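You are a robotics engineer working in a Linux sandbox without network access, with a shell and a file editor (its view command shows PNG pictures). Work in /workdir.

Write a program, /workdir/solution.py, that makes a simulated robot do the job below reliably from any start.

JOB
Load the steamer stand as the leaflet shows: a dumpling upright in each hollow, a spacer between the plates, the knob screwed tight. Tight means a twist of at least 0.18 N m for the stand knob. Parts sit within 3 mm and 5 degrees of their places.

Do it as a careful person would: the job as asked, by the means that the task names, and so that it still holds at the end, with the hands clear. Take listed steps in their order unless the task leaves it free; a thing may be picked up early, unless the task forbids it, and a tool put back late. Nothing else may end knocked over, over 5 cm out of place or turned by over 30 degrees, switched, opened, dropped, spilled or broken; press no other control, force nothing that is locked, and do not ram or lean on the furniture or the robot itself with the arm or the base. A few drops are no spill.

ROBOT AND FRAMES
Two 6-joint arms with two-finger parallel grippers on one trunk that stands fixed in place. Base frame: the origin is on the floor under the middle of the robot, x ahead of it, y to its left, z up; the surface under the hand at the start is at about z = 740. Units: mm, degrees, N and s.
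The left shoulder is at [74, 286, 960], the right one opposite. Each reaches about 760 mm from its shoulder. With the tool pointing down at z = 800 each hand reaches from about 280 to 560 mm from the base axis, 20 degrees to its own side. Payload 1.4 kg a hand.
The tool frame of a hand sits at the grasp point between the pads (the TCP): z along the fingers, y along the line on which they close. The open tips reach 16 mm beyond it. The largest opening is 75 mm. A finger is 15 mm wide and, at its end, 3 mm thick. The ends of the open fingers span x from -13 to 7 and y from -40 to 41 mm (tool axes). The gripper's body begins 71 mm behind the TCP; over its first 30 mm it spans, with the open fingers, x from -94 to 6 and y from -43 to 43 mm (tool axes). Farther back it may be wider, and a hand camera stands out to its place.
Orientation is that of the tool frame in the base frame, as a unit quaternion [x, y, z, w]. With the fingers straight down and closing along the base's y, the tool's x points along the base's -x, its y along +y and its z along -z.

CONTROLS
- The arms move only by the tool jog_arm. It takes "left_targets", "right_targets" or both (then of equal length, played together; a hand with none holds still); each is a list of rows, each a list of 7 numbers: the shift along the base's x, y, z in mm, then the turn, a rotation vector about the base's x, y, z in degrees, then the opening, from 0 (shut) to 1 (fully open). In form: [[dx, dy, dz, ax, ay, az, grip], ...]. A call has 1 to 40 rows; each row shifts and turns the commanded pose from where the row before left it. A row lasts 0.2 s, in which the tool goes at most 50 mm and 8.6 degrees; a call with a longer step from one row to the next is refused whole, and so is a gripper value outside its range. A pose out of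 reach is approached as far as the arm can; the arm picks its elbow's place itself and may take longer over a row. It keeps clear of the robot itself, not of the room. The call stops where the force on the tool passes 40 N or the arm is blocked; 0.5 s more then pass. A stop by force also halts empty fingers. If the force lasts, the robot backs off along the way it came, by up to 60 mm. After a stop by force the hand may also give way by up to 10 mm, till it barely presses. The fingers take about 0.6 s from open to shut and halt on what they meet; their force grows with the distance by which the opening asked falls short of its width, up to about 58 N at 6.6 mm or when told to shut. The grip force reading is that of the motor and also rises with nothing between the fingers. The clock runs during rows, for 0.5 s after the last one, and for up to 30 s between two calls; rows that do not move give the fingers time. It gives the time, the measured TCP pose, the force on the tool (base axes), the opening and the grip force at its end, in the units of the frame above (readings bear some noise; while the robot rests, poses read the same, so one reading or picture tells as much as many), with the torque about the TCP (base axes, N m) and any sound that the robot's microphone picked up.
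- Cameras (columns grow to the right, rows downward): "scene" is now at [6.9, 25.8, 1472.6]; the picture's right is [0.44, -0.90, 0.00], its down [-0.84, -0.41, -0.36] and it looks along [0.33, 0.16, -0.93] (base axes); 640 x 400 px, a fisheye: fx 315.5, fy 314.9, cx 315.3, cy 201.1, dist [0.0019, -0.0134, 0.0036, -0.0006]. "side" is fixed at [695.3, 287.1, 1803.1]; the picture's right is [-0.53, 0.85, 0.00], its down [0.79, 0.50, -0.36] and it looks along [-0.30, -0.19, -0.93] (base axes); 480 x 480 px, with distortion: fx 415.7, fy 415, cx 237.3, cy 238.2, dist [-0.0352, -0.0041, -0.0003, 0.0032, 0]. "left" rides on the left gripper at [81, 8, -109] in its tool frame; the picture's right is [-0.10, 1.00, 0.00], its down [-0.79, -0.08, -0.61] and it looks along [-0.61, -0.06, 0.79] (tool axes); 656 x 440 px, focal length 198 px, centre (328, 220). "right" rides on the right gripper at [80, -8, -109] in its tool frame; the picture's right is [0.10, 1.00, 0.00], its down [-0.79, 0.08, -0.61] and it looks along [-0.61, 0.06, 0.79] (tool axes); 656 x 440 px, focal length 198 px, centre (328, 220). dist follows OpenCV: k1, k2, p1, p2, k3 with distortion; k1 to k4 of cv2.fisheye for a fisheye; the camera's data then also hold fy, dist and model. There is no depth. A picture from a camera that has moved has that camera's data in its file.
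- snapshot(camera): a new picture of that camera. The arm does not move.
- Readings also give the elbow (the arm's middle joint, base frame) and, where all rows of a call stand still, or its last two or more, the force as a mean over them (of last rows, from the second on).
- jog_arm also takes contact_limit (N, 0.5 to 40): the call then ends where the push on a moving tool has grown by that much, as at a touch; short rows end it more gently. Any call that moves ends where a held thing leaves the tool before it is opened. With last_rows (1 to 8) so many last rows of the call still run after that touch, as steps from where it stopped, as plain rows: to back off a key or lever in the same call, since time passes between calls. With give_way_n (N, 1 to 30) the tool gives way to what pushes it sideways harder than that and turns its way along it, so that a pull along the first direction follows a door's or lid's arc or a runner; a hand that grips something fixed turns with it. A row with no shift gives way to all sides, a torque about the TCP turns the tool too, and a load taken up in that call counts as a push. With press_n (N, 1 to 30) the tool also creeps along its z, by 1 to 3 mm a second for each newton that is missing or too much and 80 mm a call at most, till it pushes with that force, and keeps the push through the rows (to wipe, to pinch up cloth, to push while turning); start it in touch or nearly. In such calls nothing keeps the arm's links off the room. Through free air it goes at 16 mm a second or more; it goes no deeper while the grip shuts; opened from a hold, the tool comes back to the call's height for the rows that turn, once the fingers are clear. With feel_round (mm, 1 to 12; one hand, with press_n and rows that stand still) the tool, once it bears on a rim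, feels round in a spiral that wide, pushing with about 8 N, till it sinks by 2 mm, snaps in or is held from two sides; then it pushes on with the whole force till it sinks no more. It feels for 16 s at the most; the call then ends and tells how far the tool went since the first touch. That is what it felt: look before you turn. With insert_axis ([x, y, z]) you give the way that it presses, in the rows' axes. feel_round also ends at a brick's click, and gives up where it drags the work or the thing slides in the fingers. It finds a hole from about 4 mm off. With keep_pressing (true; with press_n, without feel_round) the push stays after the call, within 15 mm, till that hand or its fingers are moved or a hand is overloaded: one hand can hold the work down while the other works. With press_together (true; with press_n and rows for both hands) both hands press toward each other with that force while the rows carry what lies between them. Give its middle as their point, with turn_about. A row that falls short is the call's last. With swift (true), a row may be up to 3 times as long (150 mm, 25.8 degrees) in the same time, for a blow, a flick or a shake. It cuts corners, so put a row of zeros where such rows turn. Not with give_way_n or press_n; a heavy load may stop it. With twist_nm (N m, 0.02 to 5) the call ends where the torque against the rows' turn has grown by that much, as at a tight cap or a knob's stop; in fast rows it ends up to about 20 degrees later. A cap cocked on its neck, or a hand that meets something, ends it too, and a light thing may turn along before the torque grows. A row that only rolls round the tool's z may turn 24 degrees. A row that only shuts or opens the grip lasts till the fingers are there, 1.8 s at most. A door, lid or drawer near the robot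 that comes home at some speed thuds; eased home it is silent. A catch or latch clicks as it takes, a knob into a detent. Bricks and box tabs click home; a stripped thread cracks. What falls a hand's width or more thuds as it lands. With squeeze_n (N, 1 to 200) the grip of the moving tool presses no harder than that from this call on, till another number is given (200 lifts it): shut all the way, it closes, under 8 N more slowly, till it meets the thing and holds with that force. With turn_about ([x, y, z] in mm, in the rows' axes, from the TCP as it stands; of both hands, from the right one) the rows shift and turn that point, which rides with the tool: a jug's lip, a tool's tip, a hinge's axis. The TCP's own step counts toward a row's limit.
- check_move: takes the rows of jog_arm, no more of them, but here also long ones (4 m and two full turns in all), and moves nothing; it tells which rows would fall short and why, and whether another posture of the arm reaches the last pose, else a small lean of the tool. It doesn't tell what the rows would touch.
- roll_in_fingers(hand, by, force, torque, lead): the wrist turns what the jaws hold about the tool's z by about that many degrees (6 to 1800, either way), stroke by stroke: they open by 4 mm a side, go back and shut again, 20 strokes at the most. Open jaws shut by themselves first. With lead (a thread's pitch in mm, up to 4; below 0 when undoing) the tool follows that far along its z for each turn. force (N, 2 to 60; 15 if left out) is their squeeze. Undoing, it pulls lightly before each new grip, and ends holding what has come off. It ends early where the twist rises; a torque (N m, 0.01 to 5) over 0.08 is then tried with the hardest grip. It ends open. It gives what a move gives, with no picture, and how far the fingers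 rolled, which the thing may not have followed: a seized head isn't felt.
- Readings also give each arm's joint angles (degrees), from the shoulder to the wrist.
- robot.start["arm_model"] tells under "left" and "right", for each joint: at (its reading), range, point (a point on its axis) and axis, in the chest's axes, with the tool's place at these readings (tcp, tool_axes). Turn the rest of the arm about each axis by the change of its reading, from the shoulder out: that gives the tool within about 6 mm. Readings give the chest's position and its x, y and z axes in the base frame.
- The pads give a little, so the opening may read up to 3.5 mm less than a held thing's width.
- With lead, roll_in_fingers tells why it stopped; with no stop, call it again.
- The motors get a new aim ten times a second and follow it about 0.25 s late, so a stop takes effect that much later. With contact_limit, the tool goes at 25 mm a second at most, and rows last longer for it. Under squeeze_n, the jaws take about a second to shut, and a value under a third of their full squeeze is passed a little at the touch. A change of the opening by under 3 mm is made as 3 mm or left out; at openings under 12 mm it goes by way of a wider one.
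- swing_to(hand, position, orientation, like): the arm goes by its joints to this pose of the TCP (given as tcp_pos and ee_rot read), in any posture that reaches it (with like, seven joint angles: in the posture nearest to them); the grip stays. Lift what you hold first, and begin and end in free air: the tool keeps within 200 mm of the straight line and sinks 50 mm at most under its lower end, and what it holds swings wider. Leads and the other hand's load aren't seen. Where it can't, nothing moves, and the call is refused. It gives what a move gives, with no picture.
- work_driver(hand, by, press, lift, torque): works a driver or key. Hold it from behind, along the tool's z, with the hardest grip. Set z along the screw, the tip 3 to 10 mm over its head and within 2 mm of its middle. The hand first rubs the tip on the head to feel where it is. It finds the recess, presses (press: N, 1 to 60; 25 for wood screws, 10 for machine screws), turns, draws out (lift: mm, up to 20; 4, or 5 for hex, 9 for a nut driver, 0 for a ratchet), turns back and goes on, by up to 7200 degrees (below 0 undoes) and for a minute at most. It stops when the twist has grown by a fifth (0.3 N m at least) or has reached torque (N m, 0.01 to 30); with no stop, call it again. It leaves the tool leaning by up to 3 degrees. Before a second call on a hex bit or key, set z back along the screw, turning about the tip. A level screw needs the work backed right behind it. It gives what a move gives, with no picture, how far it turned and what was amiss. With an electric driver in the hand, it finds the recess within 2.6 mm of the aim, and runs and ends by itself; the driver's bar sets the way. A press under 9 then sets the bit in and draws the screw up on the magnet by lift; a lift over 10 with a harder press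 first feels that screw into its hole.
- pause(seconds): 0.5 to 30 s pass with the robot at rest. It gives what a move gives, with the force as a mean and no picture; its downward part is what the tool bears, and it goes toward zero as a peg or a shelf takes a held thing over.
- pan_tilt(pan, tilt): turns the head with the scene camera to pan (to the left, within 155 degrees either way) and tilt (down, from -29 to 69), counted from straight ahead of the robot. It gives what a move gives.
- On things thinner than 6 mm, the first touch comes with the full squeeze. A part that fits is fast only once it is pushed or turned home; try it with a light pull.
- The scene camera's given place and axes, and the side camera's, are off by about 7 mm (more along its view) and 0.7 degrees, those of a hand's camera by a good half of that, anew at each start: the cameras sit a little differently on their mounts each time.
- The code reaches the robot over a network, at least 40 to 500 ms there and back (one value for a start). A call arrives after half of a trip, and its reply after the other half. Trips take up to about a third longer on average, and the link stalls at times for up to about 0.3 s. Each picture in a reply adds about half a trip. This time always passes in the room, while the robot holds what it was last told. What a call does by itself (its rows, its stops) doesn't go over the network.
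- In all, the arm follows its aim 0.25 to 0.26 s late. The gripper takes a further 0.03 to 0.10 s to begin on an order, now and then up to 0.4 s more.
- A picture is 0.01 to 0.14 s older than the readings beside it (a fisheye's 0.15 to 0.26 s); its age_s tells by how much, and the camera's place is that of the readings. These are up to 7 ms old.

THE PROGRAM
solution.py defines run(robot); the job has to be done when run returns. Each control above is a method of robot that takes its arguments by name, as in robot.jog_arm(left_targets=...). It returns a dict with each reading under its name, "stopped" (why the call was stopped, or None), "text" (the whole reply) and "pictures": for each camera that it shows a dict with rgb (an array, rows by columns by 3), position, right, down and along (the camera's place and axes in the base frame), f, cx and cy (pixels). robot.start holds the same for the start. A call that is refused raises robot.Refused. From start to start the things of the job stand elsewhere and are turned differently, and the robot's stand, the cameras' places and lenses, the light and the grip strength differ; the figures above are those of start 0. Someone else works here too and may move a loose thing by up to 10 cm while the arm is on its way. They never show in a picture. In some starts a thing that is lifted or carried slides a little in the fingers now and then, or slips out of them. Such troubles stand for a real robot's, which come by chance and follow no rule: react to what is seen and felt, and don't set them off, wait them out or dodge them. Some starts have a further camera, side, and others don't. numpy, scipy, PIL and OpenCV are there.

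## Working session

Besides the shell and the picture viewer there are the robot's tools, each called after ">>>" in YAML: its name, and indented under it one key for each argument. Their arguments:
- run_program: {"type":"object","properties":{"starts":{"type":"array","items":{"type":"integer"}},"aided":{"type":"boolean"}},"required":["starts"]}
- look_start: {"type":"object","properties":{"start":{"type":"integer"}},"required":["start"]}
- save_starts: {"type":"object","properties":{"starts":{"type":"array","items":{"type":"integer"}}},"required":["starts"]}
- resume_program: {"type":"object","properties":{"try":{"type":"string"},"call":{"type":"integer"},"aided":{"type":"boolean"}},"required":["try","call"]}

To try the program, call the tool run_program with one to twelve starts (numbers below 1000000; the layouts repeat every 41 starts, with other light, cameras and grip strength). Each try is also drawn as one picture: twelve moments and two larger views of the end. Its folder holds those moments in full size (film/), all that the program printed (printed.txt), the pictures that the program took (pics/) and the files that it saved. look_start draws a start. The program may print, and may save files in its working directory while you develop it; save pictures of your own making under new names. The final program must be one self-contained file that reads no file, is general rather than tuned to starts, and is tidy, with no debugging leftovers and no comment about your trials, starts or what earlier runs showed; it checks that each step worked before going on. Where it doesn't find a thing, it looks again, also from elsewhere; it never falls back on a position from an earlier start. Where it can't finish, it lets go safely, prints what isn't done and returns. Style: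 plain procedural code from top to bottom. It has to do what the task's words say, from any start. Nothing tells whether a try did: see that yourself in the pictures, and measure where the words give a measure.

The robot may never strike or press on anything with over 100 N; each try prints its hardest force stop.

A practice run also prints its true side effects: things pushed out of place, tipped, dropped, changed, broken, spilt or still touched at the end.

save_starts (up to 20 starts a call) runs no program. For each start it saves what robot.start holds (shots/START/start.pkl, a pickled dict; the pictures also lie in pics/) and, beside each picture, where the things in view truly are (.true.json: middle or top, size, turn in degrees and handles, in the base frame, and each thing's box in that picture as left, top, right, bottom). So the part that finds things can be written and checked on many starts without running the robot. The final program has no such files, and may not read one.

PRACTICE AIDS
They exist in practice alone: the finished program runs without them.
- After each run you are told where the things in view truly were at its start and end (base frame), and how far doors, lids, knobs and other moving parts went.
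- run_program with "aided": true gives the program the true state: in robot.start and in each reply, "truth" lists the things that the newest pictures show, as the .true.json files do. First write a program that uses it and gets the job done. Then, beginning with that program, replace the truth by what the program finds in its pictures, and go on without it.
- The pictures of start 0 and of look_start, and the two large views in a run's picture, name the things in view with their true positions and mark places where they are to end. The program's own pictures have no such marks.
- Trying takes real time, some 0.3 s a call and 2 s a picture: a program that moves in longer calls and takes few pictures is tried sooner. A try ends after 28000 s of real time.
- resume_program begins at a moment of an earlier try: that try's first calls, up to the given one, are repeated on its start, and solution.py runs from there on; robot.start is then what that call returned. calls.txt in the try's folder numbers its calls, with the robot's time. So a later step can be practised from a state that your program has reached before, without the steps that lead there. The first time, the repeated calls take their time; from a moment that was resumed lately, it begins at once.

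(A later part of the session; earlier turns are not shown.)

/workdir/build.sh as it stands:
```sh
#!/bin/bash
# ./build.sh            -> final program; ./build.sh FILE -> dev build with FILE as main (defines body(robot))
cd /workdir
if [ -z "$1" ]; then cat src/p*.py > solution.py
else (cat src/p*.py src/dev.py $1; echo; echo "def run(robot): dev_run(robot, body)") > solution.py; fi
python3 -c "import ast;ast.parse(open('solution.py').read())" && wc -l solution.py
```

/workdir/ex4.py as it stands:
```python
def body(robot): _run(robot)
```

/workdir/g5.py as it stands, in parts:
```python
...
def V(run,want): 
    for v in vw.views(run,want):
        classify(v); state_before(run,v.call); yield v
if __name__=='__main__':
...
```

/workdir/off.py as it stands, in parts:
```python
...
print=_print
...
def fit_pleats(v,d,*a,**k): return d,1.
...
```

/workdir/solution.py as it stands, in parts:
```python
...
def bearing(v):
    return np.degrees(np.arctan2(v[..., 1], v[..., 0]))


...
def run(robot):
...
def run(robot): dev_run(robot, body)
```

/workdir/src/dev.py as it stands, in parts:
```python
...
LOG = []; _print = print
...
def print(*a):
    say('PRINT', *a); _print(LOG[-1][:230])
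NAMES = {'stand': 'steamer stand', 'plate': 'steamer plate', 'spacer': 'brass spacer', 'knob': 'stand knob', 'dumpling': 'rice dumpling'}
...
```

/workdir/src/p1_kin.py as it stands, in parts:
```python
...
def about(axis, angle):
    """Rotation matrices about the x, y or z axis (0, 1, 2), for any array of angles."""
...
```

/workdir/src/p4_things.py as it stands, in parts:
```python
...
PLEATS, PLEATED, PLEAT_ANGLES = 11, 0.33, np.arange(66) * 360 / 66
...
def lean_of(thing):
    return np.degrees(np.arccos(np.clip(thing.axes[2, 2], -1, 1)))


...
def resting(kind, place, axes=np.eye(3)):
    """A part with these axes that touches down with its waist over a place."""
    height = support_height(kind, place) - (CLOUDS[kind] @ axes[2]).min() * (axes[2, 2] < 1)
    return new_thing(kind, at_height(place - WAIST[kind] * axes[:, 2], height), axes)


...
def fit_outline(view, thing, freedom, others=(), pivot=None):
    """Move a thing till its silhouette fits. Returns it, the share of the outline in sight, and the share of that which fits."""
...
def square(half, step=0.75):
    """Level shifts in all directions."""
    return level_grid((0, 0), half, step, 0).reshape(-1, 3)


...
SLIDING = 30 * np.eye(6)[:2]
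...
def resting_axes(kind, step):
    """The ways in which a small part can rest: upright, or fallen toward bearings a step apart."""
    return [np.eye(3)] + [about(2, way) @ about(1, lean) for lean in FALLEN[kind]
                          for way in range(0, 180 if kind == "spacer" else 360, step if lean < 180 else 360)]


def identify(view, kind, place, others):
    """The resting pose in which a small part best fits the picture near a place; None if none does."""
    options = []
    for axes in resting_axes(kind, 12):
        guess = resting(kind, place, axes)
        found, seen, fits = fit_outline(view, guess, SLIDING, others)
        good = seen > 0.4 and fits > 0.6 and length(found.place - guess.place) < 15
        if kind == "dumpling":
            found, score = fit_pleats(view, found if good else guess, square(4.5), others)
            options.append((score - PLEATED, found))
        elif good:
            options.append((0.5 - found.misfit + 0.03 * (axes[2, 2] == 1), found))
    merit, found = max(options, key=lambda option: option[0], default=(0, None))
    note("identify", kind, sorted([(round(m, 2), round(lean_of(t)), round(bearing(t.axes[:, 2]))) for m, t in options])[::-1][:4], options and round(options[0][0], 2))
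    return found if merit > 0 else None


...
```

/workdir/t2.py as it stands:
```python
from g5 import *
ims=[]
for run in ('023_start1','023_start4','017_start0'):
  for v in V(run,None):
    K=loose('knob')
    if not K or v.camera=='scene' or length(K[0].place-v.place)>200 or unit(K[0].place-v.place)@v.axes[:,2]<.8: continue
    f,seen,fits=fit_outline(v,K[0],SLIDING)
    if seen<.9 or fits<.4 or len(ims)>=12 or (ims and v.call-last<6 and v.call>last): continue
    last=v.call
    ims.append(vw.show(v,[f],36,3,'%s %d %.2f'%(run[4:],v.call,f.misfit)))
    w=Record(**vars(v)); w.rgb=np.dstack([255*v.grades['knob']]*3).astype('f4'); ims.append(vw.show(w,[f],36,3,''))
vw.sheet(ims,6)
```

View /workdir/v/a.png

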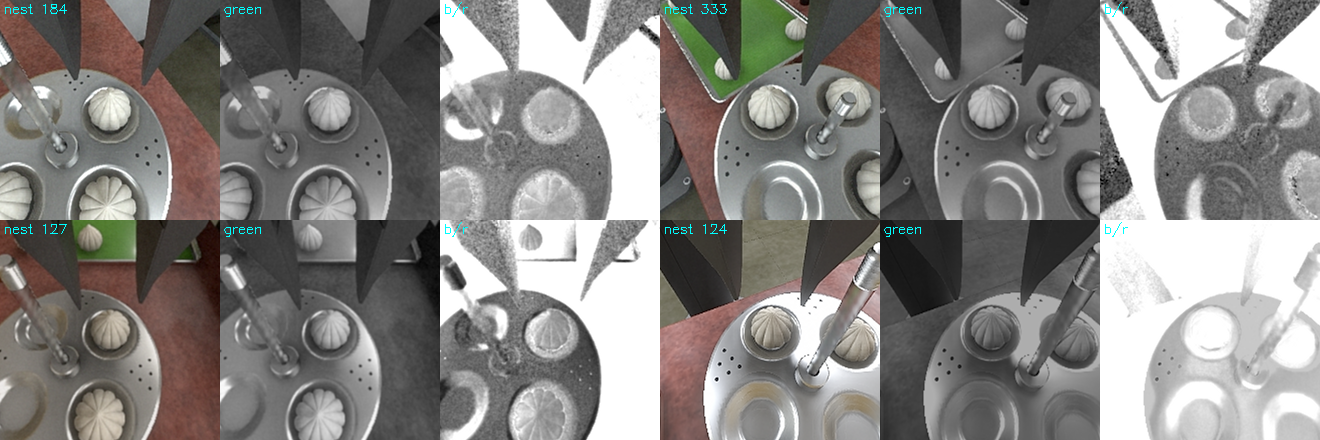

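```bash
cd /workdir && sed -i 's/        classify(v); state_before(run,v.call); yield v/        if v.call>45: state_before(run,v.call); classify(v); yield v/' g5.py && python3 t2.py; cat > t3.py <<'E'
from g5 import *
for v in V('023_start4',lambda t:t=='hover_over'):
    if v.call not in (130,135,140): continue
    for lean in (122,128,134):
        o=[]
        for way in range(-104,-62,3):
            g=resting('dumpling',np.array([446,47.,750]),about(2,way)@about(1,lean)); f,seen,fits=fit_outline(v,g,SLIDING); m=f.misfit
            f,s=fit_pleats(v,f,square(4.5)); o.append('%.2f/%.2f'%(s,m))
        print(v.call,lean,*o)
    o=[]
    for ax in resting_axes('dumpling',24):
        f,seen,fits=fit_outline(v,resting('dumpling',np.array([446,47.,750]),ax),SLIDING); o.append('%.2f'%f.misfit)
    print(*o)
E
python3 t3.py
```

```text
130 122 0.23/0.53 0.26/0.51 0.29/0.49 0.35/0.47 0.39/0.44 0.42/0.43 0.45/0.42 0.43/0.40 0.38/0.37 0.36/0.34 0.35/0.31 0.35/0.28 0.34/0.27 0.37/0.27
130 128 0.24/0.52 0.27/0.49 0.30/0.48 0.33/0.45 0.37/0.42 0.41/0.41 0.43/0.38 0.44/0.36 0.40/0.32 0.41/0.30 0.35/0.25 0.32/0.22 0.31/0.21 0.31/0.20
130 134 0.22/0.49 0.24/0.48 0.28/0.45 0.30/0.43 0.33/0.39 0.34/0.36 0.36/0.33 0.36/0.31 0.37/0.28 0.38/0.25 0.37/0.23 0.35/0.20 0.35/0.19 0.30/0.19
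0.39 0.31 0.30 0.27 0.27 0.29 0.35 0.36 0.45 0.57 0.61 0.56 0.46 0.23 0.23 0.31
135 122 0.21/0.53 0.26/0.51 0.31/0.49 0.37/0.46 0.41/0.45 0.44/0.42 0.46/0.42 0.42/0.40 0.39/0.37 0.36/0.35 0.35/0.32 0.33/0.29 0.32/0.28 0.34/0.29
135 128 0.23/0.51 0.26/0.49 0.31/0.47 0.36/0.45 0.39/0.43 0.42/0.41 0.43/0.38 0.44/0.35 0.42/0.32 0.40/0.30 0.34/0.26 0.31/0.24 0.30/0.23 0.31/0.22
135 134 0.22/0.48 0.24/0.47 0.27/0.44 0.31/0.42 0.35/0.39 0.37/0.35 0.40/0.32 0.40/0.30 0.39/0.28 0.40/0.25 0.36/0.22 0.33/0.20 0.33/0.19 0.29/0.19
0.42 0.33 0.31 0.27 0.29 0.30 0.34 0.37 0.47 0.59 0.61 0.57 0.46 0.25 0.26 0.32
140 122 0.23/0.51 0.27/0.49 0.26/0.48 0.31/0.44 0.33/0.42 0.37/0.41 0.41/0.40 0.41/0.39 0.40/0.35 0.38/0.33 0.38/0.30 0.38/0.28 0.36/0.27 0.36/0.27
140 128 0.22/0.50 0.25/0.48 0.25/0.47 0.28/0.44 0.32/0.42 0.35/0.40 0.40/0.36 0.41/0.34 0.40/0.30 0.40/0.28 0.35/0.24 0.34/0.21 0.34/0.19 0.34/0.20
140 134 0.19/0.48 0.20/0.46 0.24/0.44 0.25/0.42 0.29/0.39 0.32/0.35 0.33/0.32 0.36/0.29 0.37/0.27 0.38/0.23 0.36/0.21 0.36/0.18 0.35/0.17 0.29/0.17
0.36 0.31 0.30 0.26 0.27 0.28 0.32 0.36 0.45 0.57 0.61 0.57 0.45 0.22 0.24 0.30
```

View /workdir/v/a.png

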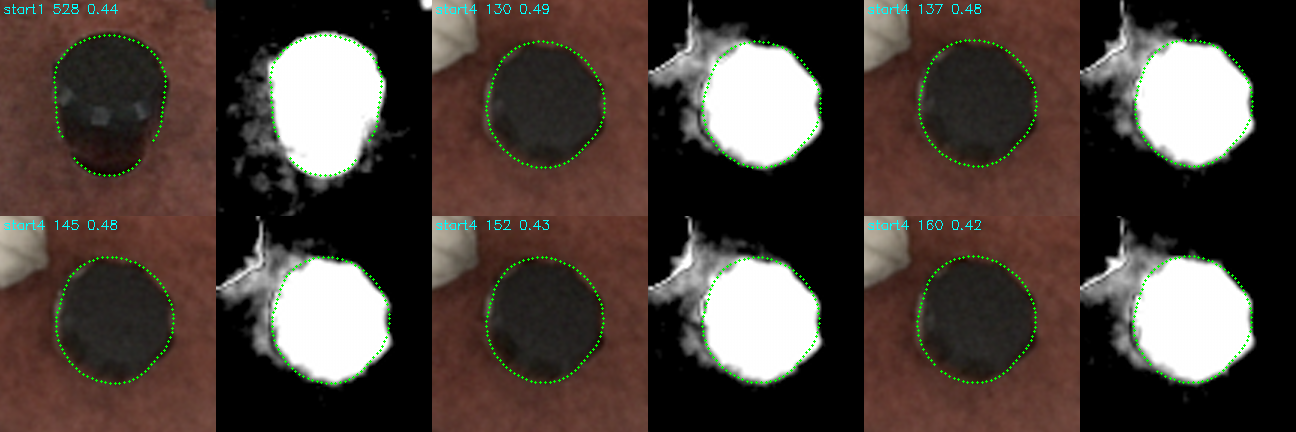

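```bash
cd /workdir && python3 - <<'E'
def sub(f,a,b,n=1):
    s=open(f).read(); assert s.count(a)>=1,(f,a); open(f,'w').write(s.replace(a,b) if n==0 else s.replace(a,b,n))
f='src/p4_things.py'
sub(f,"options.append((score - PLEATED, found))","options.append((score - PLEATED - 0.04 * (axes[2, 2] < 1), found))")
sub(f,"sorted([(round(m, 2), round(lean_of(t)), round(bearing(t.axes[:, 2]))) for m, t in options])[::-1][:4], options and round(options[0][0], 2))","['%.2f %d %d' % (m, lean_of(t), bearing(t.axes[:, 2])) for m, t in sorted(options, key=lambda o: -o[0])[:4]], options and '%.2f' % options[0][0])")
sub('src/dev.py',"_print(LOG[-1][:230])","_print(LOG[-1].replace('PRINT ','')[:120]) if not a[0].startswith('   [') else 0")
E
./build.sh ex4.py; python3 -m pyflakes solution.py 2>&1 | head
```

```text
2250 solution.py
python3.13: No module named pyflakes
```

>>> run_program:
  starts: [0,2,3,4,5,6,7,8,9,10,11,14]
  aided: true

```text
start 0: the program ran to its end; ended at 1424 s after 709 calls; force stops 0; side effects: none; picture: runs/024_start0/film.png
truly, at the start (base frame, mm): steamer stand middle [475.0, 20.0, 824.0], turned 41.0 degrees; steamer plate middle [346.0, 215.0, 754.0], turned -90.0 degrees; rice dumpling middle [315.0, -153.0, 764.0], turned -86.0 degrees; rice dumpling middle [319.0, -221.0, 764.0], turned -49.0 degrees; rice dumpling middle [324.0, -288.0, 764.0], turned -12.0 degrees; rice dumpling middle [328.0, -356.0, 764.0], turned 25.0 degrees; brass spacer middle [636.0, -52.0, 752.0], turned -112.0 degrees; steamer plate middle [382.0, 470.0, 754.0], turned -95.0 degrees; rice dumpling middle [382.0, -148.0, 764.0], turned -49.0 degrees; rice dumpling middle [387.0, -216.0, 764.0], turned -12.0 degrees; rice dumpling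 middle [392.0, -284.0, 764.0], turned 25.0 degrees; rice dumpling middle [396.0, -352.0, 764.0], turned 62.0 degrees; brass spacer middle [605.0, -131.0, 752.0], turned -62.0 degrees; steamer plate middle [518.0, 315.0, 754.0], turned -50.0 degrees; rice dumpling middle [450.0, -144.0, 764.0], turned -12.0 degrees; rice dumpling middle [455.0, -211.0, 764.0], turned 25.0 degrees
truly, at the end (base frame, mm): steamer stand middle [307.0, 23.0, 824.0], turned 50.0 degrees; steamer plate middle [307.0, 24.0, 776.0], turned -50.0 degrees; rice dumpling middle [357.0, 20.0, 837.0], turned 1.0 degrees; rice dumpling middle [256.0, 30.0, 785.0], turned 39.0 degrees; rice dumpling middle [313.0, 73.0, 837.0], turned 45.0 degrees; rice dumpling middle [259.0, 28.0, 889.0], turned 2.0 degrees; brass spacer middle [307.0, 23.0, 854.0], turned -85.0 degrees; steamer plate middle [307.0, 23.0, 880.0], turned -141.0 degrees; rice dumpling middle [313.0, 75.0, 785.0], turned -91.0 degrees; rice dumpling middle [304.0, -27.0, 785.0], turned -64.0 degrees; rice dumpling middle [258.0, 27.0, 837.0], turned 153.0 degrees; rice dumpling middle [357.0, 18.0, 889.0], turned 38.0 degrees; brass spacer middle [307.0, 23.0, 802.0], turned -33.0 degrees; steamer plate middle [307.0, 23.0, 828.0], turned -50.0 degrees; rice dumpling middle [312.0, 73.0, 889.0], turned 75.0 degrees; rice dumpling middle [357.0, 20.0, 785.0], turned 63.0 degrees
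[114 262s] Trying again: the right arm stopped short: stopped in row 1 (right hand): the held thing left the tool; the c
[460 896s] Trying again: the knob has missed the rod.
[469 908s] Trying again: the knob has missed the rod.
[495 963s] Trying again: the knob has missed the rod.
[504 976s] Trying again: the knob has missed the rod.
[536 1037s] Trying again: the knob has missed the rod.
[547 1054s] Trying again: the knob has missed the rod.
[706 1412s] The steamer stand is loaded and its knob is tight.
real 1241 cpu 202

start 2: the program ran to its end; ended at 1305 s after 644 calls; force stops 0; side effects: none; picture: runs/024_start2/film.png
truly, at the start (base frame, mm): steamer stand middle [545.0, 21.0, 824.0], turned 177.0 degrees; steamer plate middle [424.0, 198.0, 754.0], turned -96.0 degrees; rice dumpling middle [334.0, -177.0, 764.0], turned -91.0 degrees; rice dumpling middle [333.0, -245.0, 764.0], turned -54.0 degrees; rice dumpling middle [331.0, -313.0, 764.0], turned -17.0 degrees; rice dumpling middle [330.0, -381.0, 764.0], turned 20.0 degrees; brass spacer middle [683.0, -62.0, 752.0], turned -160.0 degrees; steamer plate middle [410.0, 416.0, 754.0], turned -67.0 degrees; rice dumpling middle [402.0, -179.0, 764.0], turned -54.0 degrees; rice dumpling middle [401.0, -247.0, 764.0], turned -17.0 degrees; rice dumpling middle [399.0, -315.0, 764.0], turned 20.0 degrees; rice dumpling middle [397.0, -382.0, 764.0], turned 57.0 degrees; brass spacer middle [711.0, -106.0, 752.0], turned -99.0 degrees; steamer plate middle [568.0, 315.0, 754.0], turned -50.0 degrees; rice dumpling middle [470.0, -180.0, 764.0], turned -17.0 degrees; rice dumpling middle [469.0, -248.0, 764.0], turned 20.0 degrees
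truly, at the end (base frame, mm): steamer stand middle [357.0, -47.0, 824.0], turned 158.0 degrees; steamer plate middle [356.0, -48.0, 776.0], turned 40.0 degrees; rice dumpling middle [353.0, -97.0, 889.0], turned -122.0 degrees; rice dumpling middle [354.0, -98.0, 785.0], turned -114.0 degrees; rice dumpling middle [364.0, 2.0, 837.0], turned 33.0 degrees; rice dumpling middle [363.0, 3.0, 889.0], turned 109.0 degrees; brass spacer middle [356.0, -48.0, 802.0], turned -140.0 degrees; steamer plate middle [357.0, -47.0, 880.0], turned -141.0 degrees; rice dumpling middle [306.0, -42.0, 785.0], turned -11.0 degrees; rice dumpling middle [408.0, -50.0, 785.0], turned 3.0 degrees; rice dumpling middle [307.0, -43.0, 837.0], turned 144.0 degrees; rice dumpling middle [407.0, -52.0, 837.0], turned 46.0 degrees; brass spacer middle [357.0, -47.0, 854.0], turned -72.0 degrees; steamer plate middle [357.0, -48.0, 828.0], turned -50.0 degrees; rice dumpling middle [408.0, -52.0, 889.0], turned -18.0 degrees; rice dumpling middle [362.0, 3.0, 785.0], turned 40.0 degrees
[186 393s] Trying again: the spacer has missed the rod.
[197 410s] Trying again: the spacer has missed the rod.
[642 1298s] The steamer stand is loaded and its knob is tight.
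real 1132 cpu 169

start 3: the program ran to its end; ended at 3021 s after 1226 calls; force stops 0; side effects: steam dumpling broken; picture: runs/024_start3/film.png
truly, at the start (base frame, mm): steamer stand middle [573.0, 194.0, 824.0], turned 125.0 degrees; steamer plate middle [396.0, 395.0, 754.0], turned -82.0 degrees; rice dumpling middle [378.0, 15.0, 764.0], turned -93.0 degrees; rice dumpling middle [374.0, -53.0, 764.0], turned -56.0 degrees; rice dumpling middle [370.0, -121.0, 764.0], turned -19.0 degrees; rice dumpling middle [366.0, -189.0, 764.0], turned 18.0 degrees; brass spacer middle [663.0, 62.0, 752.0], turned -121.0 degrees; steamer plate middle [412.0, 651.0, 754.0], turned -64.0 degrees; rice dumpling middle [445.0, 11.0, 764.0], turned -56.0 degrees; rice dumpling middle [442.0, -57.0, 764.0], turned -19.0 degrees; rice dumpling middle [438.0, -125.0, 764.0], turned 18.0 degrees; rice dumpling middle [434.0, -192.0, 764.0], turned 55.0 degrees; brass spacer middle [587.0, 32.0, 752.0], turned -102.0 degrees; steamer plate middle [580.0, 448.0, 754.0], turned -52.0 degrees; rice dumpling middle [513.0, 7.0, 764.0], turned -19.0 degrees; rice dumpling middle [509.0, -61.0, 764.0], turned 18.0 degrees
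truly, at the end (base frame, mm): steamer stand middle [381.0, 168.0, 824.0], turned 115.0 degrees; steamer plate middle [380.0, 168.0, 776.0], turned -112.0 degrees; rice dumpling middle [427.0, 187.0, 785.0], turned -73.0 degrees; rice dumpling middle [334.0, 146.0, 785.0], turned -126.0 degrees; rice dumpling middle [429.0, 188.0, 837.0], turned 11.0 degrees; rice dumpling middle [359.0, 216.0, 888.0], turned 49.0 degrees; brass spacer middle [380.0, 168.0, 854.0], turned -131.0 degrees; steamer plate middle [380.0, 168.0, 880.0], turned -112.0 degrees; rice dumpling middle [361.0, 215.0, 785.0], turned 114.0 degrees; rice dumpling middle [399.0, 120.0, 785.0], turned -70.0 degrees; rice dumpling middle [362.0, 212.0, 837.0], turned 20.0 degrees; rice dumpling middle [428.0, 188.0, 888.0], turned 116.0 degrees; brass spacer middle [380.0, 168.0, 802.0], turned -62.0 degrees; steamer plate middle [381.0, 168.0, 828.0], turned -112.0 degrees; rice dumpling middle [513.0, 7.0, 764.0], turned -19.0 degrees; rice dumpling middle [337.0, 149.0, 837.0], turned 47.0 degrees
[186 409s] Trying again: the spacer has missed the rod.
[201 436s] Trying again: the spacer has missed the rod.
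[289 602s] Trying again: the left arm stopped short: stopped in row 5 (left hand): the held thing left the tool; the com
[402 834s] Trying again: the left arm stopped short: stopped in row 1 (left hand): the held thing left the tool; the com
[496 1142s] Trying again: the dumpling does not sit right in its hollow.
[587 1379s] Trying again: no dumpling could be brought within reach.
[678 1612s] Trying again: no dumpling could be brought within reach.
[769 1849s] Trying again: no dumpling could be brought within reach.
[860 2084s] Trying again: no dumpling could be brought within reach.
[951 2313s] Trying again: no dumpling could be brought within reach.
[1042 2546s] Trying again: no dumpling could be brought within reach.
[1133 2779s] Trying again: no dumpling could be brought within reach.
[1224 3014s] Giving up: no dumpling could be brought within reach. Not done: 1 x knob, 3 x dumpling, tightening the knob
real 1708 cpu 444

start 4: the program ran to its end; ended at 1933 s after 683 calls; force stops 0; side effects: steam dumpling broken; picture: runs/024_start4/film.png
truly, at the start (base frame, mm): steamer stand middle [373.0, 244.0, 824.0], turned -176.0 degrees; steamer plate middle [246.0, 415.0, 754.0], turned -90.0 degrees; rice dumpling middle [220.0, 64.0, 764.0], turned -96.0 degrees; rice dumpling middle [213.0, -4.0, 764.0], turned -59.0 degrees; rice dumpling middle [206.0, -71.0, 764.0], turned -22.0 degrees; rice dumpling middle [199.0, -139.0, 764.0], turned 15.0 degrees; brass spacer middle [539.0, 184.0, 752.0], turned -103.0 degrees; steamer plate middle [246.0, 615.0, 754.0], turned -70.0 degrees; rice dumpling middle [287.0, 57.0, 764.0], turned -59.0 degrees; rice dumpling middle [280.0, -11.0, 764.0], turned -22.0 degrees; rice dumpling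 middle [274.0, -78.0, 764.0], turned 15.0 degrees; rice dumpling middle [267.0, -146.0, 764.0], turned 52.0 degrees; brass spacer middle [475.0, 103.0, 752.0], turned 140.0 degrees; steamer plate middle [418.0, 515.0, 754.0], turned -50.0 degrees; rice dumpling middle [355.0, 50.0, 764.0], turned -22.0 degrees; rice dumpling middle [348.0, -17.0, 764.0], turned 15.0 degrees
truly, at the end (base frame, mm): steamer stand middle [373.0, 244.0, 824.0], turned -176.0 degrees; steamer plate middle [372.0, 244.0, 776.0], turned -10.0 degrees; rice dumpling middle [242.0, 44.0, 764.0], turned -96.0 degrees; rice dumpling middle [213.0, -4.0, 764.0], turned -59.0 degrees; rice dumpling middle [206.0, -71.0, 764.0], turned -22.0 degrees; rice dumpling middle [199.0, -139.0, 764.0], turned 15.0 degrees; brass spacer middle [539.0, 184.0, 752.0], turned -103.0 degrees; steamer plate middle [246.0, 615.0, 754.0], turned -70.0 degrees; rice dumpling middle [286.0, 56.0, 764.0], turned -60.0 degrees; rice dumpling middle [280.0, -11.0, 764.0], turned -22.0 degrees; rice dumpling middle [274.0, -78.0, 764.0], turned 15.0 degrees; rice dumpling middle [267.0, -146.0, 764.0], turned 52.0 degrees; brass spacer middle [475.0, 103.0, 752.0], turned 140.0 degrees; steamer plate middle [418.0, 515.0, 754.0], turned -50.0 degrees; rice dumpling middle [355.0, 50.0, 764.0], turned -22.0 degrees; rice dumpling middle [348.0, -17.0, 764.0], turned 15.0 degrees
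[79 203s] Trying again: the left arm stopped short: stopped in row 1 (left hand): the held thing left the tool; the comm
[172 449s] Trying again: no dumpling could be brought within reach.
[260 684s] Trying again: no dumpling could be brought within reach.
[342 893s] Trying again: no dumpling could be brought within reach.
[409 1038s] Trying again: no dumpling could be brought within reach.
[497 1312s] Trying again: no dumpling could be brought within reach.
[521 1412s] Trying again: the dumpling is not where it was.
[605 1651s] Trying again: no dumpling could be brought within reach.
[681 1924s] Giving up: no dumpling could be brought within reach. Not done: 2 x plate, 2 x spacer, 1 x knob, 12 x dumpli
real 1263 cpu 322

start 5: the program ran to its end; ended at 437 s after 171 calls; force stops 0; side effects: none; picture: runs/024_start5/film.png
truly, at the start (base frame, mm): steamer stand middle [493.0, 194.0, 824.0], turned -150.0 degrees; steamer plate middle [348.0, 396.0, 754.0], turned -93.0 degrees; rice dumpling middle [310.0, 48.0, 764.0], turned -92.0 degrees; rice dumpling middle [308.0, -20.0, 764.0], turned -55.0 degrees; rice dumpling middle [307.0, -88.0, 764.0], turned -18.0 degrees; rice dumpling middle [305.0, -156.0, 764.0], turned 19.0 degrees; brass spacer middle [629.0, 80.0, 752.0], turned 24.0 degrees; steamer plate middle [355.0, 610.0, 754.0], turned -67.0 degrees; rice dumpling middle [378.0, 46.0, 764.0], turned -55.0 degrees; rice dumpling middle [376.0, -22.0, 764.0], turned -18.0 degrees; rice dumpling middle [375.0, -90.0, 764.0], turned 19.0 degrees; rice dumpling middle [373.0, -158.0, 764.0], turned 56.0 degrees; brass spacer middle [556.0, 50.0, 752.0], turned 97.0 degrees; steamer plate middle [518.0, 515.0, 754.0],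 turned -50.0 degrees; rice dumpling middle [446.0, 44.0, 764.0], turned -18.0 degrees; rice dumpling middle [444.0, -24.0, 764.0], turned 19.0 degrees
truly, at the end (base frame, mm): steamer stand middle [348.0, 191.0, 824.0], turned -171.0 degrees; steamer plate middle [348.0, 192.0, 776.0], turned 159.0 degrees; rice dumpling middle [310.0, 48.0, 764.0], turned -92.0 degrees; rice dumpling middle [308.0, -20.0, 764.0], turned -55.0 degrees; rice dumpling middle [307.0, -88.0, 764.0], turned -18.0 degrees; rice dumpling middle [305.0, -156.0, 764.0], turned 19.0 degrees; brass spacer middle [629.0, 80.0, 752.0], turned 24.0 degrees; steamer plate middle [355.0, 610.0, 754.0], turned -67.0 degrees; rice dumpling middle [366.0, 157.0, 782.0], turned 21.0 degrees; rice dumpling middle [376.0, -22.0, 764.0], turned -18.0 degrees; rice dumpling middle [375.0, -90.0, 764.0], turned 19.0 degrees; rice dumpling middle [373.0, -158.0, 764.0], turned 56.0 degrees; brass spacer middle [556.0, 50.0, 752.0], turned 97.0 degrees; steamer plate middle [518.0, 515.0, 754.0], turned -50.0 degrees; rice dumpling middle [446.0, 44.0, 764.0], turned -18.0 degrees; rice dumpling middle [444.0, -24.0, 764.0], turned 19.0 degrees
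[79 197s] Trying again: the stand is not where it was.
[144 359s] Trying again: the left arm stopped short: stopped in row 14 (left hand): the held thing left the tool; the co
[162 414s] Trying again: neither arm can set the fallen dumpling upright.
[163 417s] Trying again: neither arm can set the fallen dumpling upright.
[164 418s] Trying again: neither arm can set the fallen dumpling upright.
[165 420s] Trying again: neither arm can set the fallen dumpling upright.
[166 422s] Trying again: neither arm can set the fallen dumpling upright.
[167 424s] Trying again: neither arm can set the fallen dumpling upright.
[168 426s] Trying again: neither arm can set the fallen dumpling upright.
[169 428s] Giving up: neither arm can set the fallen dumpling upright. Not done: 2 x plate, 2 x spacer, 1 x knob, 12 x d
real 454 cpu 75

start 6: the program ran to its end; ended at 1017 s after 474 calls; force stops 0; side effects: none; picture: runs/024_start6/film.png
truly, at the start (base frame, mm): steamer stand middle [483.0, 22.0, 824.0], turned 177.0 degrees; steamer plate middle [364.0, 232.0, 754.0], turned -111.0 degrees; rice dumpling middle [312.0, -134.0, 764.0], turned -95.0 degrees; rice dumpling middle [306.0, -202.0, 764.0], turned -58.0 degrees; rice dumpling middle [301.0, -270.0, 764.0], turned -21.0 degrees; rice dumpling middle [296.0, -338.0, 764.0], turned 16.0 degrees; brass spacer middle [611.0, -66.0, 752.0], turned 125.0 degrees; steamer plate middle [346.0, 465.0, 754.0], turned -70.0 degrees; rice dumpling middle [380.0, -140.0, 764.0], turned -58.0 degrees; rice dumpling middle [374.0, -207.0, 764.0], turned -21.0 degrees; rice dumpling middle [369.0, -275.0, 764.0], turned 16.0 degrees; rice dumpling middle [364.0, -343.0, 764.0], turned 53.0 degrees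; brass spacer middle [588.0, -145.0, 752.0], turned -53.0 degrees; steamer plate middle [518.0, 365.0, 754.0], turned -50.0 degrees; rice dumpling middle [447.0, -145.0, 764.0], turned -21.0 degrees; rice dumpling middle [442.0, -213.0, 764.0], turned 16.0 degrees
truly, at the end (base frame, mm): steamer stand middle [311.0, 42.0, 824.0], turned 157.0 degrees; steamer plate middle [310.0, 42.0, 776.0], turned -47.0 degrees; rice dumpling middle [314.0, 92.0, 889.0], turned 18.0 degrees; rice dumpling middle [260.0, 43.0, 785.0], turned 43.0 degrees; rice dumpling middle [314.0, 93.0, 837.0], turned 29.0 degrees; rice dumpling middle [362.0, 42.0, 889.0], turned 16.0 degrees; brass spacer middle [311.0, 42.0, 802.0], turned 117.0 degrees; steamer plate middle [311.0, 42.0, 828.0], turned -47.0 degrees; rice dumpling middle [312.0, 93.0, 785.0], turned 12.0 degrees; rice dumpling middle [311.0, -8.0, 785.0], turned -71.0 degrees; rice dumpling middle [261.0, 44.0, 837.0], turned 147.0 degrees; rice dumpling middle [363.0, 41.0, 837.0], turned 26.0 degrees; brass spacer middle [311.0, 43.0, 854.0], turned -23.0 degrees; steamer plate middle [311.0, 42.0, 880.0], turned -137.0 degrees; rice dumpling middle [309.0, -7.0, 889.0], turned 20.0 degrees; rice dumpling middle [362.0, 39.0, 785.0], turned -44.0 degrees
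[271 604s] Trying again: the left arm stopped short: stopped in row 1 (left hand): the held thing left the tool; the com
[461 984s] Trying again: the knob is not where it was.
[470 1004s] Trying again: the knob is not where it was.
[473 1010s] Trying again: the right arm stopped short: out of reach.
[473 1010s] Trying again: the right arm cannot reach [ 650. -241.  824.].
[473 1010s] Trying again: the right arm cannot reach [ 650. -241.  824.].
[473 1010s] Trying again: the right arm cannot reach [ 650. -241.  824.].
[473 1010s] Trying again: the right arm cannot reach [ 650. -241.  824.].
[473 1010s] Trying again: the right arm cannot reach [ 650. -241.  824.].
[473 1010s] Giving up: the right arm cannot reach [ 650. -241.  824.]. Not done: 1 x knob, tightening the knob.
real 880 cpu 149

start 7: the program ran to its end; ended at 1064 s after 519 calls; force stops 0; side effects: steam dumpling broken; picture: runs/024_start7/film.png
truly, at the start (base frame, mm): steamer stand middle [486.0, 96.0, 824.0], turned -76.0 degrees; steamer plate middle [383.0, 283.0, 754.0], turned -83.0 degrees; rice dumpling middle [305.0, -74.0, 764.0], turned -93.0 degrees; rice dumpling middle [301.0, -142.0, 764.0], turned -56.0 degrees; rice dumpling middle [298.0, -210.0, 764.0], turned -19.0 degrees; rice dumpling middle [294.0, -278.0, 764.0], turned 18.0 degrees; brass spacer middle [608.0, 63.0, 752.0], turned -111.0 degrees; steamer plate middle [393.0, 538.0, 754.0], turned -87.0 degrees; rice dumpling middle [373.0, -78.0, 764.0], turned -56.0 degrees; rice dumpling middle [369.0, -146.0, 764.0], turned -19.0 degrees; rice dumpling middle [366.0, -214.0, 764.0], turned 18.0 degrees; rice dumpling middle [362.0, -282.0, 764.0], turned 55.0 degrees; brass spacer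 middle [618.0, -61.0, 752.0], turned -89.0 degrees; steamer plate middle [518.0, 415.0, 754.0], turned -50.0 degrees; rice dumpling middle [441.0, -82.0, 764.0], turned -19.0 degrees; rice dumpling middle [437.0, -149.0, 764.0], turned 18.0 degrees
truly, at the end (base frame, mm): steamer stand middle [326.0, 80.0, 824.0], turned -85.0 degrees; steamer plate middle [326.0, 80.0, 776.0], turned -39.0 degrees; rice dumpling middle [333.0, 29.0, 785.0], turned -93.0 degrees; rice dumpling middle [276.0, 75.0, 785.0], turned 55.0 degrees; rice dumpling middle [298.0, -210.0, 764.0], turned -19.0 degrees; rice dumpling middle [294.0, -278.0, 764.0], turned 18.0 degrees; brass spacer middle [326.0, 80.0, 802.0], turned -110.0 degrees; steamer plate middle [393.0, 538.0, 754.0], turned -87.0 degrees; rice dumpling middle [321.0, 129.0, 785.0], turned 14.0 degrees; rice dumpling middle [377.0, 85.0, 785.0], turned -19.0 degrees; rice dumpling middle [363.0, -206.0, 764.0], turned 20.0 degrees; rice dumpling middle [362.0, -282.0, 764.0], turned 55.0 degrees; brass spacer middle [618.0, -61.0, 752.0], turned -89.0 degrees; steamer plate middle [327.0, 80.0, 828.0], turned -129.0 degrees; rice dumpling middle [441.0, -82.0, 764.0], turned -19.0 degrees; rice dumpling middle [379.0, 86.0, 836.0], turned 48.0 degrees
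[168 374s] Trying again: the spacer is not where it was.
[263 558s] Trying again: the dumpling has left the fingers.
[285 596s] Trying again: the dumpling has left the fingers.
[305 631s] Trying again: the dumpling has left the fingers.
[345 713s] Trying again: the dumpling has left the fingers.
[383 793s] Trying again: the dumpling has left the fingers.
[432 898s] Trying again: the dumpling has left the fingers.
[476 986s] Trying again: the dumpling has left the fingers.
[496 1021s] Trying again: the dumpling has left the fingers.
[516 1056s] Giving up: the dumpling has left the fingers. Not done: 1 x plate, 1 x spacer, 1 x knob, 7 x dumpling, tight
real 945 cpu 192

start 8: the program ran to its end; ended at 1030 s after 550 calls; force stops 0; side effects: none; picture: runs/024_start8/film.png
truly, at the start (base frame, mm): steamer stand middle [468.0, 92.0, 824.0], turned 7.0 degrees; steamer plate middle [271.0, 275.0, 754.0], turned -91.0 degrees; rice dumpling middle [274.0, -70.0, 764.0], turned -89.0 degrees; rice dumpling middle [275.0, -138.0, 764.0], turned -52.0 degrees; rice dumpling middle [276.0, -206.0, 764.0], turned -15.0 degrees; rice dumpling middle [278.0, -274.0, 764.0], turned 22.0 degrees; brass spacer middle [584.0, -35.0, 752.0], turned -11.0 degrees; steamer plate middle [331.0, 512.0, 754.0], turned -73.0 degrees; rice dumpling middle [342.0, -69.0, 764.0], turned -52.0 degrees; rice dumpling middle [343.0, -137.0, 764.0], turned -15.0 degrees; rice dumpling middle [344.0, -205.0, 764.0], turned 22.0 degrees; rice dumpling middle [346.0, -273.0, 764.0], turned 59.0 degrees; brass spacer middle [615.0, -98.0, 752.0], turned -116.0 degrees; steamer plate middle [463.0, 346.0, 754.0], turned -27.0 degrees; rice dumpling middle [410.0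, -67.0, 764.0], turned -15.0 degrees; rice dumpling middle [411.0, -135.0, 764.0], turned 22.0 degrees
truly, at the end (base frame, mm): steamer stand middle [336.0, 60.0, 824.0], turned 23.0 degrees; steamer plate middle [336.0, 60.0, 776.0], turned 168.0 degrees; rice dumpling middle [380.0, 86.0, 785.0], turned -52.0 degrees; rice dumpling middle [380.0, 86.0, 837.0], turned -16.0 degrees; rice dumpling middle [298.0, 32.0, 889.0], turned 9.0 degrees; rice dumpling middle [378.0, 91.0, 889.0], turned 49.0 degrees; brass spacer middle [336.0, 60.0, 802.0], turned 13.0 degrees; steamer plate middle [336.0, 61.0, 880.0], turned -9.0 degrees; rice dumpling middle [365.0, 18.0, 785.0], turned -5.0 degrees; rice dumpling middle [308.0, 104.0, 785.0], turned 102.0 degrees; rice dumpling middle [297.0, 34.0, 837.0], turned 169.0 degrees; rice dumpling middle [309.0, 102.0, 889.0], turned 75.0 degrees; brass spacer middle [336.0, 61.0, 854.0], turned -60.0 degrees; steamer plate middle [336.0, 60.0, 828.0], turned -12.0 degrees; rice dumpling middle [312.0, 103.0, 837.0], turned 103.0 degrees; rice dumpling middle [295.0, 34.0, 785.0], turned 157.0 degrees
[461 890s] Trying again: the knob has left the fingers.
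[472 916s] Trying again: the knob has left the fingers.
[481 926s] Trying again: the knob has left the fingers.
[502 966s] Trying again: the knob has left the fingers.
[511 977s] Trying again: the knob has left the fingers.
[520 988s] Trying again: the knob has left the fingers.
[529 999s] Trying again: the knob has left the fingers.
[538 1010s] Trying again: the knob has left the fingers.
[547 1021s] Giving up: the knob has left the fingers. Not done: tightening the knob.
real 943 cpu 156

start 9: the program ran to its end; ended at 1272 s after 643 calls; force stops 0; side effects: none; picture: runs/024_start9/film.png
truly, at the start (base frame, mm): steamer stand middle [515.0, 225.0, 824.0], turned -57.0 degrees; steamer plate middle [396.0, 415.0, 754.0], turned -90.0 degrees; rice dumpling middle [369.0, 75.0, 764.0], turned -91.0 degrees; rice dumpling middle [368.0, 7.0, 764.0], turned -54.0 degrees; rice dumpling middle [367.0, -61.0, 764.0], turned -17.0 degrees; rice dumpling middle [365.0, -129.0, 764.0], turned 20.0 degrees; brass spacer middle [620.0, 78.0, 752.0], turned -36.0 degrees; steamer plate middle [439.0, 647.0, 754.0], turned -89.0 degrees; rice dumpling middle [437.0, 74.0, 764.0], turned -54.0 degrees; rice dumpling middle [436.0, 6.0, 764.0], turned -17.0 degrees; rice dumpling middle [435.0, -62.0, 764.0], turned 20.0 degrees; rice dumpling middle [433.0, -130.0, 764.0], turned 57.0 degrees; brass spacer middle [688.0, 41.0, 752.0], turned -124.0 degrees; steamer plate middle [568.0, 515.0, 754.0], turned -50.0 degrees; rice dumpling middle [505.0, 73.0, 764.0], turned -17.0 degrees; rice dumpling middle [504.0, 5.0, 764.0], turned 20.0 degrees
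truly, at the end (base frame, mm): steamer stand middle [364.0, 216.0, 824.0], turned -57.0 degrees; steamer plate middle [364.0, 216.0, 776.0], turned -104.0 degrees; rice dumpling middle [409.0, 242.0, 785.0], turned -71.0 degrees; rice dumpling middle [321.0, 188.0, 785.0], turned -115.0 degrees; rice dumpling middle [409.0, 241.0, 837.0], turned 12.0 degrees; rice dumpling middle [323.0, 191.0, 889.0], turned 58.0 degrees; brass spacer middle [364.0, 216.0, 802.0], turned 14.0 degrees; steamer plate middle [365.0, 216.0, 880.0], turned -105.0 degrees; rice dumpling middle [339.0, 259.0, 785.0], turned -43.0 degrees; rice dumpling middle [391.0, 173.0, 785.0], turned -97.0 degrees; rice dumpling middle [323.0, 192.0, 837.0], turned 40.0 degrees; rice dumpling middle [342.0, 258.0, 889.0], turned 126.0 degrees; brass spacer middle [364.0, 216.0, 854.0], turned -69.0 degrees; steamer plate middle [365.0, 216.0, 828.0], turned -104.0 degrees; rice dumpling middle [392.0, 171.0, 837.0], turned -5.0 degrees; rice dumpling middle [341.0, 259.0, 837.0], turned 9.0 degrees
[288 568s] Trying again: the dumpling does not sit right in its hollow.
[326 631s] Trying again: the spacer has missed the rod.
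[335 644s] Trying again: the spacer has missed the rod.
[641 1263s] The steamer stand is loaded and its knob is tight.
real 1076 cpu 160

start 10: the program ran to its end; ended at 703 s after 322 calls; force stops 0; side effects: steam plate is still touched; picture: runs/024_start10/film.png
truly, at the start (base frame, mm): steamer stand middle [456.0, 175.0, 824.0], turned -109.0 degrees; steamer plate middle [296.0, 365.0, 754.0], turned -90.0 degrees; rice dumpling middle [230.0, 17.0, 764.0], turned -91.0 degrees; rice dumpling middle [229.0, -51.0, 764.0], turned -54.0 degrees; rice dumpling middle [228.0, -119.0, 764.0], turned -17.0 degrees; rice dumpling middle [227.0, -187.0, 764.0], turned 20.0 degrees; brass spacer middle [465.0, 1.0, 752.0], turned -50.0 degrees; steamer plate middle [365.0, 614.0, 754.0], turned -69.0 degrees; rice dumpling middle [298.0, 16.0, 764.0], turned -54.0 degrees; rice dumpling middle [297.0, -52.0, 764.0], turned -17.0 degrees; rice dumpling middle [296.0, -120.0, 764.0], turned 20.0 degrees; rice dumpling middle [295.0, -188.0, 764.0], turned 57.0 degrees; brass spacer middle [612.0, -39.0, 752.0], turned -69.0 degrees; steamer plate middle [468.0, 465.0, 754.0], turned -50.0 degrees; rice dumpling middle [366.0, 15.0, 764.0], turned -17.0 degrees; rice dumpling middle [365.0, -53.0, 764.0], turned 20.0 degrees
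truly, at the end (base frame, mm): steamer stand middle [366.0, 171.0, 824.0], turned -109.0 degrees; steamer plate middle [366.0, 171.0, 776.0], turned -25.0 degrees; rice dumpling middle [230.0, 17.0, 764.0], turned -91.0 degrees; rice dumpling middle [229.0, -51.0, 764.0], turned -54.0 degrees; rice dumpling middle [228.0, -119.0, 764.0], turned -17.0 degrees; rice dumpling middle [227.0, -187.0, 764.0], turned 20.0 degrees; brass spacer middle [365.0, 171.0, 802.0], turned -8.0 degrees; steamer plate middle [365.0, 614.0, 754.0], turned -69.0 degrees; rice dumpling middle [349.0, 219.0, 785.0], turned 76.0 degrees; rice dumpling middle [318.0, 152.0, 785.0], turned -69.0 degrees; rice dumpling middle [296.0, -120.0, 764.0], turned 20.0 degrees; rice dumpling middle [295.0, -188.0, 764.0], turned 57.0 degrees; brass spacer middle [612.0, -39.0, 752.0], turned -69.0 degrees; steamer plate middle [192.0, 543.0, 1040.0], turned -8.0 degrees; rice dumpling middle [415.0, 187.0, 785.0], turned 4.0 degrees; rice dumpling middle [385.0, 123.0, 785.0], turned -11.0 degrees
[79 193s] Trying again: the plate has missed the rod.
[88 210s] Trying again: the plate has missed the rod.
[114 264s] Trying again: the plate has missed the rod.
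[123 280s] Trying again: the plate has missed the rod.
[149 333s] Trying again: the plate has missed the rod.
[254 561s] Trying again: the spacer has missed the rod.
[294 646s] Trying again: the plate has shifted in the fingers.
[297 652s] Trying again: the plate has shifted in the fingers.
[300 659s] Trying again: the plate has shifted in the fingers.
[303 665s] Trying again: the plate has shifted in the fingers.
[306 671s] Trying again: the plate has shifted in the fingers.
[309 676s] Trying again: the plate has shifted in the fingers.
[312 682s] Trying again: the plate has shifted in the fingers.
[315 687s] Trying again: the plate has shifted in the fingers.
[318 694s] Giving up: the plate has shifted in the fingers. Not done: 2 x plate, 1 x spacer, 1 x knob, 8 x dumpling, tig
real 652 cpu 96

start 11: the program ran to its end; ended at 480 s after 220 calls; force stops 0; side effects: steam plate is still touched; picture: runs/024_start11/film.png
truly, at the start (base frame, mm): steamer stand middle [538.0, 66.0, 824.0], turned -116.0 degrees; steamer plate middle [335.0, 180.0, 754.0], turned -93.0 degrees; rice dumpling middle [301.0, -147.0, 764.0], turned -91.0 degrees; rice dumpling middle [300.0, -215.0, 764.0], turned -54.0 degrees; rice dumpling middle [299.0, -283.0, 764.0], turned -17.0 degrees; rice dumpling middle [298.0, -351.0, 764.0], turned 20.0 degrees; brass spacer middle [518.0, -176.0, 752.0], turned -62.0 degrees; steamer plate middle [421.0, 477.0, 754.0], turned -76.0 degrees; rice dumpling middle [369.0, -148.0, 764.0], turned -54.0 degrees; rice dumpling middle [368.0, -216.0, 764.0], turned -17.0 degrees; rice dumpling middle [367.0, -284.0, 764.0], turned 20.0 degrees; rice dumpling middle [366.0, -352.0, 764.0], turned 57.0 degrees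; brass spacer middle [582.0, -135.0, 752.0], turned 122.0 degrees; steamer plate middle [518.0, 315.0, 754.0], turned -50.0 degrees; rice dumpling middle [437.0, -149.0, 764.0], turned -17.0 degrees; rice dumpling middle [436.0, -217.0, 764.0], turned 20.0 degrees
truly, at the end (base frame, mm): steamer stand middle [305.0, -17.0, 824.0], turned -136.0 degrees; steamer plate middle [304.0, -18.0, 776.0], turned -40.0 degrees; rice dumpling middle [301.0, -147.0, 764.0], turned -91.0 degrees; rice dumpling middle [256.0, -20.0, 785.0], turned 26.0 degrees; rice dumpling middle [299.0, -283.0, 764.0], turned -17.0 degrees; rice dumpling middle [298.0, -351.0, 764.0], turned 20.0 degrees; brass spacer middle [304.0, -17.0, 802.0], turned -62.0 degrees; steamer plate middle [421.0, 477.0, 754.0], turned -76.0 degrees; rice dumpling middle [303.0, 33.0, 785.0], turned -64.0 degrees; rice dumpling middle [310.0, -69.0, 785.0], turned -67.0 degrees; rice dumpling middle [367.0, -284.0, 764.0], turned 20.0 degrees; rice dumpling middle [366.0, -352.0, 764.0], turned 57.0 degrees; brass spacer middle [582.0, -135.0, 752.0], turned 122.0 degrees; steamer plate middle [199.0, 536.0, 1041.0], turned -7.0 degrees; rice dumpling middle [437.0, -149.0, 764.0], turned -17.0 degrees; rice dumpling middle [356.0, -12.0, 785.0], turned 50.0 degrees
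[192 428s] Trying again: the plate has shifted in the fingers.
[195 434s] Trying again: the plate has shifted in the fingers.
[198 439s] Trying again: the plate has shifted in the fingers.
[201 444s] Trying again: the plate has shifted in the fingers.
[204 449s] Trying again: the plate has shifted in the fingers.
[207 454s] Trying again: the plate has shifted in the fingers.
[210 460s] Trying again: the plate has shifted in the fingers.
[213 465s] Trying again: the plate has shifted in the fingers.
[216 470s] Giving up: the plate has shifted in the fingers. Not done: 2 x plate, 1 x spacer, 1 x knob, 8 x dumpling, tig
real 550 cpu 91

start 14: the program ran to its end; ended at 1321 s after 637 calls; force stops 0; side effects: none; picture: runs/024_start14/film.png
truly, at the start (base frame, mm): steamer stand middle [606.0, 183.0, 824.0], turned -116.0 degrees; steamer plate middle [446.0, 365.0, 754.0], turned -90.0 degrees; rice dumpling middle [414.0, -33.0, 764.0], turned -96.0 degrees; rice dumpling middle [407.0, -101.0, 764.0], turned -59.0 degrees; rice dumpling middle [400.0, -169.0, 764.0], turned -22.0 degrees; rice dumpling middle [393.0, -236.0, 764.0], turned 15.0 degrees; brass spacer middle [575.0, 42.0, 752.0], turned -100.0 degrees; steamer plate middle [446.0, 565.0, 754.0], turned -70.0 degrees; rice dumpling middle [482.0, -41.0, 764.0], turned -59.0 degrees; rice dumpling middle [475.0, -108.0, 764.0], turned -22.0 degrees; rice dumpling middle [467.0, -176.0, 764.0], turned 15.0 degrees; rice dumpling middle [460.0, -244.0, 764.0], turned 52.0 degrees; brass spacer middle [697.0, 22.0, 752.0], turned -54.0 degrees; steamer plate middle [620.0, 462.0, 754.0], turned -52.0 degrees; rice dumpling middle [550.0, -48.0, 764.0], turned -22.0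 degrees; rice dumpling middle [542.0, -116.0, 764.0], turned 15.0 degrees
truly, at the end (base frame, mm): steamer stand middle [403.0, 177.0, 824.0], turned -139.0 degrees; steamer plate middle [403.0, 177.0, 776.0], turned -124.0 degrees; rice dumpling middle [454.0, 185.0, 785.0], turned -69.0 degrees; rice dumpling middle [354.0, 165.0, 785.0], turned -21.0 degrees; rice dumpling middle [395.0, 224.0, 837.0], turned -46.0 degrees; rice dumpling middle [356.0, 172.0, 889.0], turned 31.0 degrees; brass spacer middle [404.0, 178.0, 802.0], turned -92.0 degrees; steamer plate middle [404.0, 177.0, 880.0], turned -127.0 degrees; rice dumpling middle [396.0, 225.0, 785.0], turned -82.0 degrees; rice dumpling middle [413.0, 129.0, 785.0], turned 25.0 degrees; rice dumpling middle [356.0, 171.0, 837.0], turned 21.0 degrees; rice dumpling middle [398.0, 225.0, 889.0], turned -8.0 degrees; brass spacer middle [404.0, 177.0, 854.0], turned -54.0 degrees; steamer plate middle [404.0, 177.0, 828.0], turned -125.0 degrees; rice dumpling middle [455.0, 184.0, 889.0], turned -14.0 degrees; rice dumpling middle [453.0, 184.0, 837.0], turned -71.0 degrees
[367 733s] Trying again: the dumpling does not sit right in its hollow.
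[407 807s] Trying again: the dumpling does not sit right in its hollow.
[634 1308s] The steamer stand is loaded and its knob is tight.
real 997 cpu 123
```

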